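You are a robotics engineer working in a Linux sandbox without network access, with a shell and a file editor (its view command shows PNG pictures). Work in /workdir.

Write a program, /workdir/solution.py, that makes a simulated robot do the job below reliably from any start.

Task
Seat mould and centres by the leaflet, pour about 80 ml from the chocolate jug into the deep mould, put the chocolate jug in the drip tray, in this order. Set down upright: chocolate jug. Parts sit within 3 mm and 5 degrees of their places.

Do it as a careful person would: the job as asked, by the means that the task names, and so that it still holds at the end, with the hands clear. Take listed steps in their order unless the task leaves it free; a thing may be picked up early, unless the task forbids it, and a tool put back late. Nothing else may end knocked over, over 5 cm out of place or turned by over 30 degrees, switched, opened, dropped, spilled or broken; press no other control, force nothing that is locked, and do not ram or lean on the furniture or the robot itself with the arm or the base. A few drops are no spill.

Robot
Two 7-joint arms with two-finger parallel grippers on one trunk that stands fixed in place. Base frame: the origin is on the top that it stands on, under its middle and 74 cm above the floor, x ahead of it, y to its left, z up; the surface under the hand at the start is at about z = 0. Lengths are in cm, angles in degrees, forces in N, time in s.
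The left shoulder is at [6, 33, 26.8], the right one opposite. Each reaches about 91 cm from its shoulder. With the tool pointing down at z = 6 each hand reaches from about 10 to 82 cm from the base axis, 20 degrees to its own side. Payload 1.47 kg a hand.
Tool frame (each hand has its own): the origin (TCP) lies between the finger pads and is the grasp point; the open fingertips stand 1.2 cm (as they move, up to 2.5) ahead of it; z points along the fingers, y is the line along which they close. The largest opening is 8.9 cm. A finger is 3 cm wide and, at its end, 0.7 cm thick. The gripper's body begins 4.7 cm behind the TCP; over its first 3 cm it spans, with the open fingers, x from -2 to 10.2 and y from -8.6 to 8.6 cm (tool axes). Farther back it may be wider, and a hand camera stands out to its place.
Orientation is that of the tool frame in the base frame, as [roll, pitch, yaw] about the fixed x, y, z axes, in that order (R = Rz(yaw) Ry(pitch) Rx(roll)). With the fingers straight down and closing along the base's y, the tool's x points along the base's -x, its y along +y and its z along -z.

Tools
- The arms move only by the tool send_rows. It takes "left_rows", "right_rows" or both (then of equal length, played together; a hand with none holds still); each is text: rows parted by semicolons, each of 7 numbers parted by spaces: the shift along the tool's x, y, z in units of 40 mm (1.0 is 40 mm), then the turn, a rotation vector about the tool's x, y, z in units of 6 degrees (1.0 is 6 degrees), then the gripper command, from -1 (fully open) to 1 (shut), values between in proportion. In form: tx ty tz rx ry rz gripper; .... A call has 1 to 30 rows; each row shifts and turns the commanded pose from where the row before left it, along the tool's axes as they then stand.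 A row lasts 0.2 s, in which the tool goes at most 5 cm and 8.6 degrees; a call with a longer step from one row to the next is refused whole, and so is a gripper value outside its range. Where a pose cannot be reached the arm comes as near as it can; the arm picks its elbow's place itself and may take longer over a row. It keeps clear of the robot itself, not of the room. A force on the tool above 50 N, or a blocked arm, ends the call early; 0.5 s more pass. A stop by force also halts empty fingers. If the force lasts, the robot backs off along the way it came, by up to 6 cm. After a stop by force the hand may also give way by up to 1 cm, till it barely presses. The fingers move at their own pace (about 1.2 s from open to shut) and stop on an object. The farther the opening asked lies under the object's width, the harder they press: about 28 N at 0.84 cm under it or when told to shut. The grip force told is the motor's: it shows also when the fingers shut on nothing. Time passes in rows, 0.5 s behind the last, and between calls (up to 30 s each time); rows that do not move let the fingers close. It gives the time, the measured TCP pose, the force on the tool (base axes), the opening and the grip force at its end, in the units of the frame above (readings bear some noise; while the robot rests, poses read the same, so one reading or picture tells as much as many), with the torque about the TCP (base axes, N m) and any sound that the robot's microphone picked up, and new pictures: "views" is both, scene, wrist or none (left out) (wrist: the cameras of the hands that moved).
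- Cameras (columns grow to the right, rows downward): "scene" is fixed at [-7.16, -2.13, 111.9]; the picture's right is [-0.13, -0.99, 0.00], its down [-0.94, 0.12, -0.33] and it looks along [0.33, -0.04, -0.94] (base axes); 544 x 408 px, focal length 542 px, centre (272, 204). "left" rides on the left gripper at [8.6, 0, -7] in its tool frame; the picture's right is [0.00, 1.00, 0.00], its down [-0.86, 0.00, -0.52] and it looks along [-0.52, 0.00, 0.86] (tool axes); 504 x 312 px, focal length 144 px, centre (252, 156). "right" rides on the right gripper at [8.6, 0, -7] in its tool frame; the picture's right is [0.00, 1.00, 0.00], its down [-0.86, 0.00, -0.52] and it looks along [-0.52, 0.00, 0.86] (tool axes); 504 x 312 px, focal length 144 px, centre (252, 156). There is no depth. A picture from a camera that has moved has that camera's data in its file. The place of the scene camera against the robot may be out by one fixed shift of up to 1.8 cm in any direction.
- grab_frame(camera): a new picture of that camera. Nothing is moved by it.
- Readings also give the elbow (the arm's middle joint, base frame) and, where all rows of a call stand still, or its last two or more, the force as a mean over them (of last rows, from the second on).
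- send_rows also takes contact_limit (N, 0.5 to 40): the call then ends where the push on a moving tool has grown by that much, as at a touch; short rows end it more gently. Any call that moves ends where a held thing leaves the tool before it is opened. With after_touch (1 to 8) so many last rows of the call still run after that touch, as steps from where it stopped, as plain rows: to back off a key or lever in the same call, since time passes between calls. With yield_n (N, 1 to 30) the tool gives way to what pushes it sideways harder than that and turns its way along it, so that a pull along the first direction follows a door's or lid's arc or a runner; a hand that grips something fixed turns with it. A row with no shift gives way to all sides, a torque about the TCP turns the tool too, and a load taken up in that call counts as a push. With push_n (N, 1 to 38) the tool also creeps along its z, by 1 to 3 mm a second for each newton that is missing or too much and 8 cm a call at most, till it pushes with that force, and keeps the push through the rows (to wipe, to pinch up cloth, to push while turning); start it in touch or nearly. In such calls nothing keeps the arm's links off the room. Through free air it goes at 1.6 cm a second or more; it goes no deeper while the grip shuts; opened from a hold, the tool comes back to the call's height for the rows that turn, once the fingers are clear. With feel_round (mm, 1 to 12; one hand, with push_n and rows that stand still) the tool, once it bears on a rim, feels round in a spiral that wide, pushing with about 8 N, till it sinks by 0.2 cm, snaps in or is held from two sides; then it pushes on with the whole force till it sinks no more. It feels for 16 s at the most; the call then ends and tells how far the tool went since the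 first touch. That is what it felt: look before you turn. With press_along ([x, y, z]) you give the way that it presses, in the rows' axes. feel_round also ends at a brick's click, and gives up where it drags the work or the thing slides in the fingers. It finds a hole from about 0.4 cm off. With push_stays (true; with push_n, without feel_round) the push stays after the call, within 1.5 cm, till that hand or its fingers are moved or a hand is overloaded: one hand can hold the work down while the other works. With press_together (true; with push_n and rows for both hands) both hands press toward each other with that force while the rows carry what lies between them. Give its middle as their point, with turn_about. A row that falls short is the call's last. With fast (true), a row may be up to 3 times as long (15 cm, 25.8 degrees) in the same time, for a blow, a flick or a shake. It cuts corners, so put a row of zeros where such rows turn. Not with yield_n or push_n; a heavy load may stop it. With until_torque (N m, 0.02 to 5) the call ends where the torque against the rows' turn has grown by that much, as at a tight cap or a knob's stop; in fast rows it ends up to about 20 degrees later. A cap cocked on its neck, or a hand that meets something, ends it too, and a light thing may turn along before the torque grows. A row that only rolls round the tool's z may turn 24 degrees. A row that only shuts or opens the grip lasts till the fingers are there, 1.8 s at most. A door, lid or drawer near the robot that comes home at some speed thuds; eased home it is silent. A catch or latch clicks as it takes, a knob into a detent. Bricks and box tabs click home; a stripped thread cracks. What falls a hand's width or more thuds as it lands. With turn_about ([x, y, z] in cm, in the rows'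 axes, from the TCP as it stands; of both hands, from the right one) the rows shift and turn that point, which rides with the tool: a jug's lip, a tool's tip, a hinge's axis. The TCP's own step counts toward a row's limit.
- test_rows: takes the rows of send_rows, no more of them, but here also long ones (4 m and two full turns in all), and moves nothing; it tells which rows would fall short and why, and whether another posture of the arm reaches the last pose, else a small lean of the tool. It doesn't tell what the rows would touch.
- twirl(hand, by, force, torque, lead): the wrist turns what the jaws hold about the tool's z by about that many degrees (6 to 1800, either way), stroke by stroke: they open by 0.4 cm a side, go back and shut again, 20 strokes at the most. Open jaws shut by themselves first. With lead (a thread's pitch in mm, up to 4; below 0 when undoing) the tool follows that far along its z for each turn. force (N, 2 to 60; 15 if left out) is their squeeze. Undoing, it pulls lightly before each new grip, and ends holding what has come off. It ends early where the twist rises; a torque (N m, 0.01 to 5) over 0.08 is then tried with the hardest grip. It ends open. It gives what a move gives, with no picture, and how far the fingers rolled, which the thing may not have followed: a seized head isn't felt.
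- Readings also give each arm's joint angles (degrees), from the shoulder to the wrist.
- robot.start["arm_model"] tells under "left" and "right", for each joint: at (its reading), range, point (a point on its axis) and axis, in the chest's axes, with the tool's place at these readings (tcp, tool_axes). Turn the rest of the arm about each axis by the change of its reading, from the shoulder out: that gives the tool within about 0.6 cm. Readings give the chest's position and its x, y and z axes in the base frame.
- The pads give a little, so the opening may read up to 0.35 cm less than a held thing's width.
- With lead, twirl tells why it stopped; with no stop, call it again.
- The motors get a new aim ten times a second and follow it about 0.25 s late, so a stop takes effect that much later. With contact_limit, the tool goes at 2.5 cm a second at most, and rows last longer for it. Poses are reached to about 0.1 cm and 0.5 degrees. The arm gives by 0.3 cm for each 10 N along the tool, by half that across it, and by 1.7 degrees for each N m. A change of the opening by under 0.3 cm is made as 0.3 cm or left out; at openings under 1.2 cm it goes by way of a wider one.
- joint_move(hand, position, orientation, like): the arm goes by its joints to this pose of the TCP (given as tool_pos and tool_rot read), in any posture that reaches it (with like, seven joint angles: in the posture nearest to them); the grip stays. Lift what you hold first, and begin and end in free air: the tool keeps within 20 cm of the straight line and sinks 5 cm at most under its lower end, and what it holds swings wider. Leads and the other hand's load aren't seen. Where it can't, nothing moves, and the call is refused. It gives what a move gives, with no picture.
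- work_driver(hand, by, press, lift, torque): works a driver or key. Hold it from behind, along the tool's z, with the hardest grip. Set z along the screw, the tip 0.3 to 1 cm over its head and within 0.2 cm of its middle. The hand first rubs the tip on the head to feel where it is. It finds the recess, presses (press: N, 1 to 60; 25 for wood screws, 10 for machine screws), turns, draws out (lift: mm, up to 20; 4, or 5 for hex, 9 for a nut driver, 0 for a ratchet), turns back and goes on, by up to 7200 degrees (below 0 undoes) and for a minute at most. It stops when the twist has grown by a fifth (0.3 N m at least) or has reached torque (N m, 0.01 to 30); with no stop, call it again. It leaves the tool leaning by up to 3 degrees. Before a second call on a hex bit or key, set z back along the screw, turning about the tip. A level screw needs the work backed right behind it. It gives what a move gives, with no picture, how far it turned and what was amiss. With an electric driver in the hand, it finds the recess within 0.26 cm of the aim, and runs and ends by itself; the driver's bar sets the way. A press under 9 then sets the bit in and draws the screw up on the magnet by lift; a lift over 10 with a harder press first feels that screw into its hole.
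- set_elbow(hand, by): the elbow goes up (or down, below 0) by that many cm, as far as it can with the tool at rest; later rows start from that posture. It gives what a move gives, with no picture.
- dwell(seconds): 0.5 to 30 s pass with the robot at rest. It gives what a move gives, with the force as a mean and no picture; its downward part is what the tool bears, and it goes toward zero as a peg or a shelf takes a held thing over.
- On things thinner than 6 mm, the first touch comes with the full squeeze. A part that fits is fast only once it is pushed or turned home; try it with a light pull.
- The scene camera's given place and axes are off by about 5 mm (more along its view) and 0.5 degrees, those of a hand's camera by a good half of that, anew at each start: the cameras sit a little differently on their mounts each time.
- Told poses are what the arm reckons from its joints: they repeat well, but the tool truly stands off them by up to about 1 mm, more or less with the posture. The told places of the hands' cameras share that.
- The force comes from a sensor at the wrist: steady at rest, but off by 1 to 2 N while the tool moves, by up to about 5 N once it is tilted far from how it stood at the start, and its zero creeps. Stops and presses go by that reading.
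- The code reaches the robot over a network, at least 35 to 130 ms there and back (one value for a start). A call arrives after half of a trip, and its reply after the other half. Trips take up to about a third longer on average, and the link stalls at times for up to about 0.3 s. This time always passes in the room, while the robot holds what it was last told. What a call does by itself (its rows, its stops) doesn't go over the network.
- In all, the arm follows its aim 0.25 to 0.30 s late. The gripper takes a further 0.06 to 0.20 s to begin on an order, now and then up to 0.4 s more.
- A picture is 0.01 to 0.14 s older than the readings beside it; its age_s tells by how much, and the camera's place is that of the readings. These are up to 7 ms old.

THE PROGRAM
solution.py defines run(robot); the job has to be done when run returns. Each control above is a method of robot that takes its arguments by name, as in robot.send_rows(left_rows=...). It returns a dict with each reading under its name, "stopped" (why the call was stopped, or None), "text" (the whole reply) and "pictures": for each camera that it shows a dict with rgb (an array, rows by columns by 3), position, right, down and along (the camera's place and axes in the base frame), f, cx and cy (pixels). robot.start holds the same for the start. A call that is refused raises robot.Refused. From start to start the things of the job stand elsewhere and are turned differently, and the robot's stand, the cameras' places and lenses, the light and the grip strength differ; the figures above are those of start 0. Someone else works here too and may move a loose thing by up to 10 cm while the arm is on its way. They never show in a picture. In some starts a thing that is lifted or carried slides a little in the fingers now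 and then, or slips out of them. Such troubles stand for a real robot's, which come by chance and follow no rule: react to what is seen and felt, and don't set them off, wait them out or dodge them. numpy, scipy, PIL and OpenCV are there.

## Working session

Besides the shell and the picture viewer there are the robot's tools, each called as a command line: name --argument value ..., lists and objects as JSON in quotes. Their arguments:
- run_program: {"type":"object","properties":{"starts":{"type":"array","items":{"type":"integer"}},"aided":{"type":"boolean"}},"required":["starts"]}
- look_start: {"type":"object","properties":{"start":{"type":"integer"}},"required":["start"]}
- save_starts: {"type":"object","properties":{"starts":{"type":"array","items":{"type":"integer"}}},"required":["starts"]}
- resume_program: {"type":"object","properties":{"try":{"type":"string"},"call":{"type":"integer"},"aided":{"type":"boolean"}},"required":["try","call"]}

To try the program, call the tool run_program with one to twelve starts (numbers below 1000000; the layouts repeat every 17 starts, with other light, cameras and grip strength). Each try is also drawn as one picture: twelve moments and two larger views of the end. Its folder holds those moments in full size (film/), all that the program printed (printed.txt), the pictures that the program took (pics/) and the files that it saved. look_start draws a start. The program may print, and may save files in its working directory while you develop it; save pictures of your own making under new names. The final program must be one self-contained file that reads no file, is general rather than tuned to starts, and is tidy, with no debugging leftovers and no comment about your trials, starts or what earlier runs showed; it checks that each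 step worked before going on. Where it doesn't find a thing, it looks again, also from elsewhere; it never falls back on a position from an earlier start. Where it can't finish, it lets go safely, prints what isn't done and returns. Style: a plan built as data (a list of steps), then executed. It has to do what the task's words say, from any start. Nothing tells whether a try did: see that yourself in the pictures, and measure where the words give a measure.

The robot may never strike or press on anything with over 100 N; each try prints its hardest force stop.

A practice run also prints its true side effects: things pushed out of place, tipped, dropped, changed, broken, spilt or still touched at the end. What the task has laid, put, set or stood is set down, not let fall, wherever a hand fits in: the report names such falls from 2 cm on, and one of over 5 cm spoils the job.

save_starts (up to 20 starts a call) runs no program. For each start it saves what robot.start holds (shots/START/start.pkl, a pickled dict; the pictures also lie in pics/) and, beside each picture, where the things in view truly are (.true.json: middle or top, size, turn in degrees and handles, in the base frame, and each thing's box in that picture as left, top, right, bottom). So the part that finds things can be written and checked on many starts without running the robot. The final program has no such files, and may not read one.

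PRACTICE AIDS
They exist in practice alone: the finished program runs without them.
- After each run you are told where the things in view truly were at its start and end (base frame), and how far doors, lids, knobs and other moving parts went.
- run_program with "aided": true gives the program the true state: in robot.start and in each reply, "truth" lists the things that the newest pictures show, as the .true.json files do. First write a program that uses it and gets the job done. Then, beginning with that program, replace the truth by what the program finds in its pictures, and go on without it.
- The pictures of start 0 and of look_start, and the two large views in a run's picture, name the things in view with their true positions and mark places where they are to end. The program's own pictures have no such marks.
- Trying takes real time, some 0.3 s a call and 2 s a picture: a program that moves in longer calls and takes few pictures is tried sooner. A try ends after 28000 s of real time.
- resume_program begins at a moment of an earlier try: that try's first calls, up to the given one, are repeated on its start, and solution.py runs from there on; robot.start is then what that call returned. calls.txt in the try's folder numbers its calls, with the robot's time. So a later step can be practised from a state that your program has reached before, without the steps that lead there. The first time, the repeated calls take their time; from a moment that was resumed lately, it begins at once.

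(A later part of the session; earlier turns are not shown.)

```bash
cd /workdir && ls && wc -l src/*.py dev/*.py
```

```text
__pycache__
build.sh
dev
pics
py
runs
shots
sol.py
solution.py
src
start0
   25 src/00_head.py
  233 src/10_geometry.py
  120 src/20_things.py
   73 src/30_views.py
  160 src/32_finding.py
  297 src/40_arms.py
   36 dev/base.py
   61 dev/collect.py
   22 dev/data.py
   25 dev/exp_elbow.py
   20 dev/geo.py
   73 dev/kin.py
   12 dev/mont.py
   15 dev/tab.py
 1172 total
```

```bash
cd /workdir && cat src/00_head.py src/10_geometry.py src/20_things.py
```

```text
"""Makes a batch of chocolates with a two-armed robot.

The mould and the centres are seated as the leaflet shows, chocolate is poured
over them, and the jug is stood in the drip tray. Everything is found with the
hand cameras. Lengths are in cm, angles in degrees, forces in N, volumes in ml.
"""

import itertools
from contextlib import suppress
from dataclasses import dataclass, replace
from functools import cached_property

import cv2
import numpy as np
from scipy.ndimage import map_coordinates
from scipy.optimize import brentq, least_squares
from scipy.spatial.transform import Rotation


class Setback(Exception):
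    """An attempt did not work out."""


class Blocked(Setback):
    """A move was given up before it began."""
# ---------------------------------------------------------------- geometry

X, Y, Z = np.eye(3)


def turn(axis, angle):
    """Rotation matrices about unit axes; both arguments may be batches."""
    axis = np.asarray(axis, float)
    angle = np.radians(np.asarray(angle, float))[..., None, None]
    cross = np.cross(np.eye(3), axis[..., None, :])
    return np.eye(3) + np.sin(angle) * cross + (1 - np.cos(angle)) * (cross @ cross)


def spin(vector):
    """The rotation matrix of a rotation vector."""
    return Rotation.from_rotvec(vector, degrees=True).as_matrix()


def length(v):
    return np.linalg.norm(v, axis=-1)


def unit(v):
    return np.asarray(v, float) / np.maximum(length(v), 1e-9)[..., None]


def dot(a, b):
    return (a * b).sum(-1)


def wrap(angle, period=360.0):
    return (angle + period / 2) % period - period / 2


def toward(heading):
    """The level unit vector (or vectors) of a heading."""
    angle = np.radians(heading)
    return np.stack([np.cos(angle), np.sin(angle), 0 * angle], -1)


def bearing(v):
    return float(np.degrees(np.arctan2(v[1], v[0])))


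def at_height(point, z):
    return np.array([point[0], point[1], z], float)


def apart(a, b):
    """The level distance between two points."""
    return float(np.hypot(a[0] - b[0], a[1] - b[1]))


def angle_about(axis, a, b):
    """The turn about an axis that brings a nearest to b."""
    return np.degrees(np.arctan2(dot(axis, np.cross(a, b)), dot(a, b) - dot(axis, a) * dot(axis, b)))


def turns_giving(axis, a, b, value):
    """Both turns of a about an axis after which a . b equals value; nan where there is none."""
    fixed = dot(axis, a) * dot(axis, b)
    size = np.hypot(dot(axis, np.cross(a, b)), dot(a, b) - fixed)
    with np.errstate(invalid="ignore", divide="ignore"):
        spread = np.degrees(np.arccos((value - fixed) / size))
    middle = angle_about(axis, a, b)
    return np.stack([middle + spread, middle - spread])


@dataclass(frozen=True, eq=False)
class Frame:
    """A rigid placement: an origin and axes (the columns of rot)."""

    pos: np.ndarray
    rot: np.ndarray

    @staticmethod
    def level(pos, yaw):
        return Frame(np.asarray(pos, float), turn(Z, yaw))

    @property
    def yaw(self):
        return bearing(self.rot[:, 0])

    @property
    def tilt(self):
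        return float(np.degrees(np.arccos(np.clip(self.rot[2, 2], -1, 1))))

    def out(self, points):
        return np.asarray(points, float) @ self.rot.T + self.pos

    def into(self, points):
        return (np.asarray(points, float) - self.pos) @ self.rot

    def __matmul__(self, other):
        return Frame(self.out(other.pos), self.rot @ other.rot)

    def inverse(self):
        return Frame(-self.pos @ self.rot, self.rot.T)

    def nudged(self, change):
        """Shifted by change[:3] and turned by change[3:], both in its own axes."""
        return self @ Frame(change[:3], spin(change[3:]))


@dataclass(frozen=True, eq=False)
class Pose:
    """A tool pose whose fingers close along a level line.

    The camera's side faces `heading`. At pitch 0 the fingers point down; a
    positive pitch swings them toward the heading, with the camera on top.
    """

    pos: np.ndarray
    heading: float
    pitch: float = 0.0

    @staticmethod
    def of(frame):
        heading = bearing(frame.rot[:, 1]) + 90
        along = frame.rot[:, 2]
        return Pose(frame.pos, heading, float(np.degrees(np.arctan2(along @ toward(heading), -along[2]))))

    @cached_property
    def frame(self):
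        return Frame(self.pos, turn(Z, self.heading) @ np.diag([1.0, -1.0, -1.0]) @ turn(Y, self.pitch))

    def moved(self, shift):
        return replace(self, pos=self.pos + shift)

    def raised(self, by):
        return self.moved(by * Z)

    def backed(self, by):
        return self.moved(-by * self.frame.rot[:, 2])


def pose_with(point, place, heading, pitch=0.0):
    """The pose that has a point given in tool axes at a place."""
    place = np.asarray(place, float)
    return Pose(place - Pose(np.zeros(3), heading, pitch).frame.out(point), heading, pitch)


class Kinematics:
    """One arm's joints, from the robot's own model of them."""

    def __init__(self, start, hand):
        model = start["arm_model"][hand]
        chest, origin = np.array(start["chest axes"]), np.array(start["chest position"])
        self.zero = np.array(model["at"])
        self.low, self.high = np.array(model["range"]).T
        self.point = np.array(model["point"]) @ chest + origin
        self.axis = unit(np.array(model["axis"]) @ chest)
        self.tcp = np.array(model["tcp"]) @ chest + origin
        self.rot = Rotation.from_matrix((np.array(model["tool_axes"]) @ chest).T).as_matrix()
        self.shoulder = self.point[0]
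        self.side = np.sign(self.shoulder[1])

    def chain(self, q):
        """For a batch of postures: the joints' and the TCP's places, and how each link is turned."""
        rots, places = [np.tile(np.eye(3), (len(q), 1, 1))], [np.tile(self.shoulder, (len(q), 1))]
        for j, link in enumerate(np.diff([*self.point, self.tcp], axis=0)):
            rots.append(rots[-1] @ turn(self.axis[j], q[:, j] - self.zero[j]))
            places.append(places[-1] + rots[-1] @ link)
        return np.stack(places, 1), np.stack(rots[1:], 1)

    def tools(self, q):
        places, rots = self.chain(q)
        return [Frame(place, rot @ self.rot) for place, rot in zip(places[:, 7], rots[:, 6])]

    def links(self, q):
        """Centres of spheres of LINK_RADIUS that cover the arm; its elbow and wrist stand out on the outer side."""
        places, rots = self.chain(q)
        top, elbow, wrist = places[:, 2], places[:, 3], places[:, 4]
        elbow_out, wrist_out = (self.side * rots[:, j] @ self.axis[j] for j in (3, 5))
        fore = rots[:, 4] @ (self.axis[4] * np.sign(self.axis[4] @ (self.point[4] - self.point[3])))
        return np.stack([top, elbow, elbow + 8 * elbow_out, wrist - 26 * fore + 7 * elbow_out, wrist - 18 * fore,
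                         wrist - 9 * fore + 4.5 * wrist_out, wrist + 5.5 * wrist_out, wrist], 1)

    def track(self, q, frames):
        """The postures that the arm goes through in rows: it moves its joints as little as it can."""
        postures = []
        for frame in frames:
            for _ in range(2):
                places, rots = (part[0] for part in self.chain(q[None]))
                axes = np.einsum("jab,jb->ja", rots, self.axis)
                rates = np.hstack([np.radians(np.cross(axes, places[7] - places[:7])), axes]).T
                miss = Rotation.from_matrix(frame.rot @ (rots[6] @ self.rot).T).as_rotvec(degrees=True)
                q = q + np.linalg.lstsq(rates, np.r_[frame.pos - places[7], miss], rcond=1e-3)[0]
            postures.append(q)
        return np.array(postures)

    def postures(self, tool):
        """Postures that give a tool frame, sampled more finely near the easiest and where the upper arm is upright."""
        coarse = self.solve(tool, np.arange(self.low[6], self.high[6], 3.0))
        if not len(coarse):
            return coarse
        middles = coarse[[self.strain(coarse).argmin(), abs(coarse[:, 1]).argmin()], 6]
        return np.concatenate([coarse, self.solve(tool, np.add.outer(middles, np.arange(-3, 3, 0.2)).ravel())])

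    def solve(self, tool, last_joint):
        """All postures within the joints' ranges that give a tool frame, for some angles of the last joint."""
        a, elbow, wrist = self.axis, self.point[3], self.point[5]
        d7 = last_joint - self.zero[6]
        whole = tool.rot @ self.rot.T
        six = whole @ turn(a[6], -d7)
        reach = tool.pos + whole @ (self.point[6] - self.tcp) + six @ (wrist - self.point[6]) - self.shoulder
        fore, upper = wrist - elbow, elbow - self.shoulder
        d4 = turns_giving(a[3], fore, upper, (dot(reach, reach) - fore @ fore - upper @ upper) / 2)
        d4 = np.where(abs(wrap(d4[0] + self.zero[3] - 100)) < abs(wrap(d4[1] + self.zero[3] - 100)), *d4)
        bend = turn(a[3], d4)
        line, aim = unit(upper + bend @ fore), unit(reach)
        normal = unit(np.cross(line, aim))
        swing = turn(normal, angle_about(normal, line, aim))
        three = turn(aim, turns_giving(aim, swing @ bend @ a[4], six @ a[5], a[4] @ a[5])) @ swing
        rest = np.swapaxes(three @ bend, -1, -2) @ six
        d5 = angle_about(a[4], a[5], rest @ a[5])
        d6 = angle_about(a[5], a[4], turn(a[4], -d5) @ rest @ a[4])
        d2 = turns_giving(a[1], a[2], a[0], dot(three @ a[2], a[0]))
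        d1 = angle_about(a[0], turn(a[1], d2) @ a[2], three @ a[2])
        d3 = angle_about(a[2], a[1], turn(a[1], -d2) @ turn(a[0], -d1) @ three @ a[1])
        q = np.stack(np.broadcast_arrays(d1, d2, d3, d4, d5, d6, d7), -1).reshape(-1, 7) + self.zero
        middle = (self.low + self.high) / 2
        q = wrap(q - middle) + middle
        return q[self.slack(q).min(1, initial=np.inf) > 5]

    def slack(self, q):
        return np.minimum(q - self.low, self.high - q)

    def strain(self, q):
        """How far postures are from an easy one: elbow up, no joint near its end, arm neither stretched nor folded."""
        return ((q[..., 2] / 70) ** 2 + (q[..., 4] / 90) ** 2 + (q[..., 6] / 150) ** 4
                + 2 * np.exp(-self.slack(q) / 10).sum(-1)
                + np.exp((35 - q[..., 3]) / 10) + np.exp((q[..., 3] - 170) / 4))
# ---------------------------------------------------------------- the things and the hand


@dataclass(frozen=True)
class Prism:
    """A rounded rectangle about (x, y), drawn out from low to high; a cylinder if the corners take up the sides."""

    long: float
    wide: float
    low: float
    high: float
    corner: float = 0.0
    x: float = 0.0
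    y: float = 0.0

    @property
    def core(self):
        return np.array([self.long, self.wide]) / 2 - self.corner

    def distance(self, points):
        """Signed distance from the surface, negative inside."""
        over = abs(points[..., :2] - (self.x, self.y)) - self.core
        side = length(np.maximum(over, 0)) + np.minimum(over.max(-1), 0) - self.corner
        cap = np.maximum(self.low - points[..., 2], points[..., 2] - self.high)
        return np.hypot(np.maximum(side, 0), np.maximum(cap, 0)) + np.minimum(np.maximum(side, cap), 0)

    def outline(self, step):
        """Points round the rectangle at z = 0, anticlockwise, and their outward normals."""
        corners = np.array([[1, -1], [1, 1], [-1, 1], [-1, -1], [1, -1]]) * self.core
        points, headings = [], []
        for side, (a, b) in enumerate(zip(corners, corners[1:])):
            straight, bent = round(length(b - a) / step), round(self.corner * np.pi / 2 / step)
            points += [a + (b - a) * (i + 0.5) / straight for i in range(straight)] + [b] * bent
            headings += [90.0 * side] * straight + [90 * (side + (i + 0.5) / bent) for i in range(bent)]
        normals = toward(np.array(headings))
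        return np.pad(np.array(points) + (self.x, self.y), ((0, 0), (0, 1))) + self.corner * normals, normals

    def skin(self, step):
        """Points on the lower and upper edge."""
        points = self.outline(step)[0]
        return np.concatenate([points + self.low * Z, points + self.high * Z])


def cylinder(radius, low, high):
    return Prism(2 * radius, 2 * radius, low, high, radius)


@dataclass(eq=False)
class Thing:
    name: str
    frame: Frame
    parts: tuple

    @cached_property
    def radius(self):
        return max(length(np.array([abs(p.x) + p.long / 2, abs(p.y) + p.wide / 2, max(-p.low, p.high)]))
                   for p in self.parts)

    def distance(self, points):
        local = self.frame.into(points)
        return np.min([part.distance(local) for part in self.parts], 0)


TABLE = "table"
CENTRE = cylinder(1.05, -1.0, 1.0)
BOARD = Prism(22.0, 17.0, 0.0, 0.8, 0.3)
TRAY = Prism(12.4, 10.4, 0.0, 1.3, 2.0)
TRAY_FLOOR = 0.4
CARRIER = Prism(25.0, 17.0, 0.0, 0.55)
CARRIER_BARS = Prism(21.4, 14.0, 0.0, 1.4)
MOULD = Prism(19.4, 12.0, 0.0, 1.9)
MOULD_TABS = Prism(23.8, 3.5, 1.6, 1.9, 1.0)
MOULD_REST = Prism(19.4, 12.0, 0.0, 2.0)
CAVITY_FLOOR, DIVIDER_TOP = 0.35, 1.4
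CAVITY_PITCH = np.array([4.5, 3.5, 0.0])
JUG = cylinder(2.85, 0.0, 8.5)
JUG_SPOUT = Prism(2.0, 2.0, 7.0, 8.5, 1.0, x=2.7)
JUG_HANDLE = Prism(2.8, 0.8, 2.4, 7.8, x=-4.1)
SHEET = Prism(42.0, 29.7, -0.1, 0.0, y=14.85)
SHEET_STAND = Prism(42.0, 29.7, -14.0, 0.0, y=14.85)
WALL = Prism(60.0, 400.0, 0.0, 200.0, x=30.0)
TRUNK = (cylinder(5.2, 0, 8), Prism(17.4, 6.2, 7.8, 10.6, 0.5, x=-1.5), Prism(20.0, 5.0, 10, 110, 2.0, x=-8.0))
ARM_BASE = (cylinder(6.6, 0, 2), cylinder(5.2, 0, 32))

MOULD_WALLS = (replace(MOULD, high=DIVIDER_TOP),
               *(replace(MOULD, wide=0.6, y=side * 5.7) for side in (1, -1)),
               *(replace(MOULD_TABS, long=2.8, x=side * 10.5) for side in (1, -1)),
               *(replace(MOULD, long=0.6, x=side * 9.4) for side in (1, -1)))
PARTS = {"board": (BOARD,), "tray": (TRAY,), "carrier": (CARRIER, CARRIER_BARS), "mould": MOULD_WALLS,
         "jug": (JUG, JUG_SPOUT, JUG_HANDLE), "leaflet": (SHEET_STAND,)}

LINK_RADIUS = 5.0
FULL_OPENING = 8.89
FINGER_WIDTH = 3.0
CAMERA_PLACE = np.array([8.6, 0.0, -7.0])
SIGHT_LINE = turn(Y, -10) @ Z


def fingertip(opening):
    """How far the fingertips stand ahead of the TCP."""
    return float(np.interp(opening, [0.0, 2.0, 3.2, 4.4, 5.7, FULL_OPENING], [2.53, 2.54, 2.49, 2.38, 2.18, 1.25]))


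def grid(xs, ys, zs, *rest):
    return np.array([(*point, *rest) for point in itertools.product(xs, ys, zs)], float)


def hand_spheres(opening):
    """Spheres (x, y, z, radius) in tool axes that cover the hand; those of the bulky parts include a margin."""
    tip, inner = fingertip(opening), opening / 2
    across = np.linspace(-FINGER_WIDTH / 2, FINGER_WIDTH / 2, 5)
    finger = np.concatenate([grid(across, [inner, inner + 0.7], [tip, tip - 0.9], 0.0),
                             grid(across[::2], [inner + 0.1, inner + 1.2], [tip - 2.0, tip - 3.4], 0.1),
                             grid([-0.8, 0.8], [inner + 1.5], [tip - 5.0], 1.3),
                             grid([-0.6, 0.6], [inner / 2 + 4.0], [-4.6], 1.6)])
    return np.concatenate([finger, finger * [1, -1, 1, 1],
                           grid([0], np.linspace(-6.6, 6.6, 7), [-7.0], 2.7),
                           [(8.6, 0, -7.2, 2.9), (7.0, 0, -10.0, 2.0), (5.5, 0, -13.0, 2.0)],
                           grid([0], [-2.5, 2.5], [-10.5], 4.0),
                           grid([0], [0], [-15.0, -19.0, -24.0], LINK_RADIUS)])
```

```bash
cd /workdir && cat src/30_views.py src/32_finding.py
```

```text
# ---------------------------------------------------------------- pictures


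class Camera:
    """What has been learnt of a hand camera: its mounting error and how it shows the table's colour."""

    def __init__(self):
        self.error = np.zeros(6)
        self.table = None


def hand_hulls(opening):
    """Convex pieces, in tool axes, that hide the scene from the hand's own camera."""
    tip, inner = fingertip(opening), opening / 2
    blade = grid([-1.5, 1.5], [inner, inner + 0.7], [tip, tip - 4.0])
    back = grid([-1.5, 1.5], [inner + 0.3, inner + 1.35], [tip - 1.9, tip - 5.5])
    link = np.concatenate([grid([-1.5, 1.8], [inner + 0.7, inner + 2.3], [tip - 4.0]),
                           grid([-1.5, 1.8], [min(inner + 0.7, 1.5 + inner / 2), 7.0 + inner / 2], [-6.0])])
    body = grid([-2.0, 2.1], [-7.0, 7.0], [-4.6, -8.0])
    return [piece * (1, side, 1) for piece in (blade, back, link) for side in (1, -1)] + [body]


class View:
    """A picture from a hand camera, with its colours told relative to the table's."""

    def __init__(self, picture, camera, tool, opening):
        axes = np.array([picture["right"], picture["down"], picture["along"]]).T
        self.told = Frame(np.array(picture["position"]), Rotation.from_matrix(axes).as_matrix())
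        self.focal, self.middle = picture["f"], np.array([picture["cx"], picture["cy"]]) - 0.5
        self.camera, self.tool, self.opening = camera, tool, opening
        self.rgb = picture["rgb"]
        if camera.table is None:
            camera.table = self.table_colour()

    def table_colour(self):
        """The commonest strong colour on the plane in front of the robot."""
        pixels = self.project(grid(range(14, 56), range(-44, 45), [0.0]))
        colours = self.sample(self.rgb, pixels[self.shows(pixels)]) + 4
        strength = np.log(colours.max(1) / colours.min(1))
        return np.median(colours[abs(strength - np.percentile(strength, 75)) < 0.15], 0)

    @property
    def frame(self):
        return self.told.nudged(self.camera.error)

    @property
    def colours(self):
        return ((self.rgb + 4.0) / self.camera.table).astype(np.float32)

    def project(self, points, error=None):
        local = (self.frame if error is None else self.told.nudged(error)).into(points)
        return local[..., :2] / np.maximum(local[..., 2:], 0.05) * self.focal + self.middle

    def cover(self, hulls, margin=2):
        """A mask of the pixels that some convex pieces take up."""
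        mask = np.zeros(self.rgb.shape[:2], np.uint8)
        for hull in hulls:
            cv2.fillConvexPoly(mask, cv2.convexHull(self.project(hull).round().astype(np.int32)), 1)
        return cv2.dilate(mask, np.ones((2 * margin + 1,) * 2, np.uint8)) > 0

    @cached_property
    def unhidden(self):
        return ~self.cover([self.tool.out(hull) for hull in hand_hulls(self.opening)])

    @staticmethod
    def sample(image, pixels):
        spots = [pixels[..., 1], pixels[..., 0]]
        if image.ndim == 2:
            return map_coordinates(image, spots, float, 1)
        return np.stack([map_coordinates(image[..., k], spots, float, 1) for k in range(image.shape[2])], -1)

    def shows(self, pixels):
        return self.sample(self.unhidden.astype(np.uint8), pixels) > 0.99
# ---------------------------------------------------------------- finding things

WHITE_HUE = np.array([-0.46, -0.70])
KINDS = ("marshmallow", "biscuit", "marzipan")


def ramp(value, zero, one):
    return np.clip((value - zero) / (one - zero), 0, 1)


def hue(colours):
    """Two shade-free coordinates: paleness (0 for the table, 1 for white) and, across it, greenness."""
    logs = np.log(np.maximum(colours, 0.02))
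    ratios = logs[..., :2] - logs[..., 1:]
    across = np.array([WHITE_HUE[1], -WHITE_HUE[0]])
    return ratios @ WHITE_HUE / (WHITE_HUE @ WHITE_HUE), ratios @ unit(across)


def not_table(colours):
    return ramp(hue(colours)[0], 0.25, 0.55)


def pale(colours):
    return ramp(hue(colours)[0], 0.4, 0.7) * ramp(colours[..., 1], 0.45, 0.75)


def dark(colours):
    return np.maximum(ramp(hue(colours)[0], 0.12, 0.3) * ramp(colours[..., 1], 0.8, 0.55),
                      ramp(colours[..., 1], 0.4, 0.25))


def pink(colours):
    paleness, greenness = hue(colours)
    return ramp(greenness, -0.1, -0.2) * ramp(paleness, 0.2, 0.45) * ramp(colours[..., 0], 0.25, 0.4)


def green(colours):
    return ramp(hue(colours)[1], 0.2, 0.36) * ramp(colours[..., 1], 0.25, 0.4)


def tan(colours):
    paleness, greenness = hue(colours)
    yellowness = 1 - colours @ (0.735, 0.0, 0.265) / colours[..., 1]
    return (ramp(yellowness, 0.035, 0.08) * ramp(greenness, 0.22, 0.14) * ramp(paleness, 0.1, 0.25)
            * ramp(paleness, 0.85, 0.65) * ramp(colours[..., 1], 0.45, 0.7))


LOOKS = {"marshmallow": pink, "biscuit": tan, "marzipan": green}


class Chart:
    """A plan view of a rectangle of the table, made from pictures."""

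    def __init__(self, views, low=(-12, -72), high=(108, 72), step=0.5):
        self.views, self.step = views, step
        self.points = np.stack(np.meshgrid(*(np.arange(a, b, step) for a, b in zip(low, high)), [0.0],
                                           indexing="ij"), -1)[:, :, 0]

    @staticmethod
    def around(views, point, reach, step):
        return Chart(views, point[:2] - reach, point[:2] + reach, step)

    def layer(self, looks, height):
        """How well the plane at a height has some looks: the median over the views, nan where none shows it."""
        layers = []
        for view in self.views:
            pixels = view.project(self.points + height * Z).astype(np.float32)
            image = np.where(view.unhidden, looks(view.colours), np.nan).astype(np.float32)
            layers.append(cv2.remap(image, pixels, None, cv2.INTER_LINEAR, borderValue=np.nan))
        ordered = np.sort(layers, 0)
        count = np.isfinite(ordered).sum(0)[None]
        return sum(np.take_along_axis(ordered, i, 0)[0] for i in (np.maximum(count - 1, 0) // 2, count // 2)) / 2

    def table(self):
        """The table, as far as the chart goes."""
        plain = cv2.erode((self.layer(not_table, 0.0) < 0.3).astype(np.uint8), np.ones((5, 5), np.uint8))
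        patches = cv2.findContours(plain, cv2.RETR_EXTERNAL, cv2.CHAIN_APPROX_SIMPLE)[0]
        largest = max(map(cv2.contourArea, patches))
        columns, rows = np.concatenate([p for p in patches if cv2.contourArea(p) > largest / 4])[:, 0].T
        middle, size, yaw = cv2.minAreaRect(self.points[rows, columns, :2].astype(np.float32))
        return Thing("table", Frame.level([*middle, 0], yaw), (Prism(*np.add(size, 4 * self.step), -1.0, 0.0),))

    def walls(self, table):
        """A wall behind each edge of the table beyond which no floor shows."""
        layer, top = self.layer(pale, 0.0), table.parts[0]
        for side, half in enumerate([top.long / 2, top.wide / 2] * 2):
            wall = Thing("wall", table.frame @ Frame.level((half + 1.2) * toward(90 * side), 90 * side), (WALL,))
            out, along, _ = np.moveaxis(wall.frame.into(self.points), -1, 0)
            strip = layer[(out > 1) & (out < 10) & (abs(along) < 35) & np.isfinite(layer)]
            if len(strip) > 200 and strip.mean() > 0.85 and toward(wall.frame.yaw)[0] > -0.5:
                yield wall

    def match(self, layer, stencil, reach, yaws, allowed=True):
        """The level frame at which a stencil (weights over points in its own axes) fits a layer best, and how well."""
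        span = np.arange(-round(reach / self.step), round(reach / self.step) + 1) * self.step
        points = grid(span, span, [0.0]).reshape(len(span), len(span), 3)
        filled = np.nan_to_num(layer, nan=0.4).astype(np.float32)
        best = -np.inf, None
        for yaw in yaws:
            scores = cv2.filter2D(filled, -1, stencil(points @ turn(Z, yaw)), borderType=cv2.BORDER_REPLICATE)
            scores = np.where(allowed, scores, -np.inf)
            spot = np.unravel_index(scores.argmax(), scores.shape)
            if scores[spot] > best[0]:
                best = scores[spot], Frame.level(self.points[spot], yaw)
        return best[1], best[0]


def share(mask):
    return mask / max(mask.sum(), 1)


def flat_distance(parts, points):
    return np.min([replace(part, low=-99.0, high=99.0).distance(points) for part in parts], 0)


def patch_stencil(*parts, rim=1.5):
    """Counts a shape, above all its edge, for and the ring round it against."""
    def stencil(points):
        gap = flat_distance(parts, points)
        inside = (share(gap < -0.2) + share((gap < -0.2) & (gap > -rim))) / 2
        return inside - share((gap > 0.3) & (gap < rim + 0.3))
    return stencil


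def leaflet_stencil(points):
    """The foot of the sheet: something behind a line as long as it, bare table before it and at both ends."""
    u, v = abs(points[..., 0]) - SHEET.long / 2, points[..., 1]
    behind = (v > 0.2) & (v < 3.0)
    ends = share(behind & (u > 1.0) & (u < 4.0))
    return share(behind & (u < 0)) - 0.6 * share((u < 0) & (v < -0.2) & (v > -2.0)) - 0.4 * ends


@dataclass(frozen=True)
class Sign:
    """How a thing shows from above."""

    looks: object
    height: float
    stencil: object
    reach: float
    yaws: range
    least: float = 0.55


SIGNS = {
    "leaflet": Sign(not_table, 0.0, leaflet_stencil, 26, range(0, 360, 2), 0.7),
    "carrier": Sign(pale, 0.5, patch_stencil(CARRIER), 18, range(0, 180, 3)),
    "board": Sign(pale, 0.8, patch_stencil(BOARD), 17, range(0, 180, 3)),
    "tray": Sign(pale, 1.0, patch_stencil(TRAY), 11, range(0, 180, 4)),
    "mould": Sign(dark, 3.5, patch_stencil(MOULD, MOULD_TABS), 15, range(0, 180, 3)),
    "jug": Sign(dark, 8.0, patch_stencil(JUG), 6, range(1), 0.3),
}


def spot(name, chart, allowed=True, height=None):
    """The level frame at which a chart shows a thing, or None."""
    sign = SIGNS[name]
    layer = chart.layer(sign.looks, sign.height if height is None else height)
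    frame, score = chart.match(layer, sign.stencil, sign.reach, sign.yaws, allowed)
    return frame if score > sign.least else None
```

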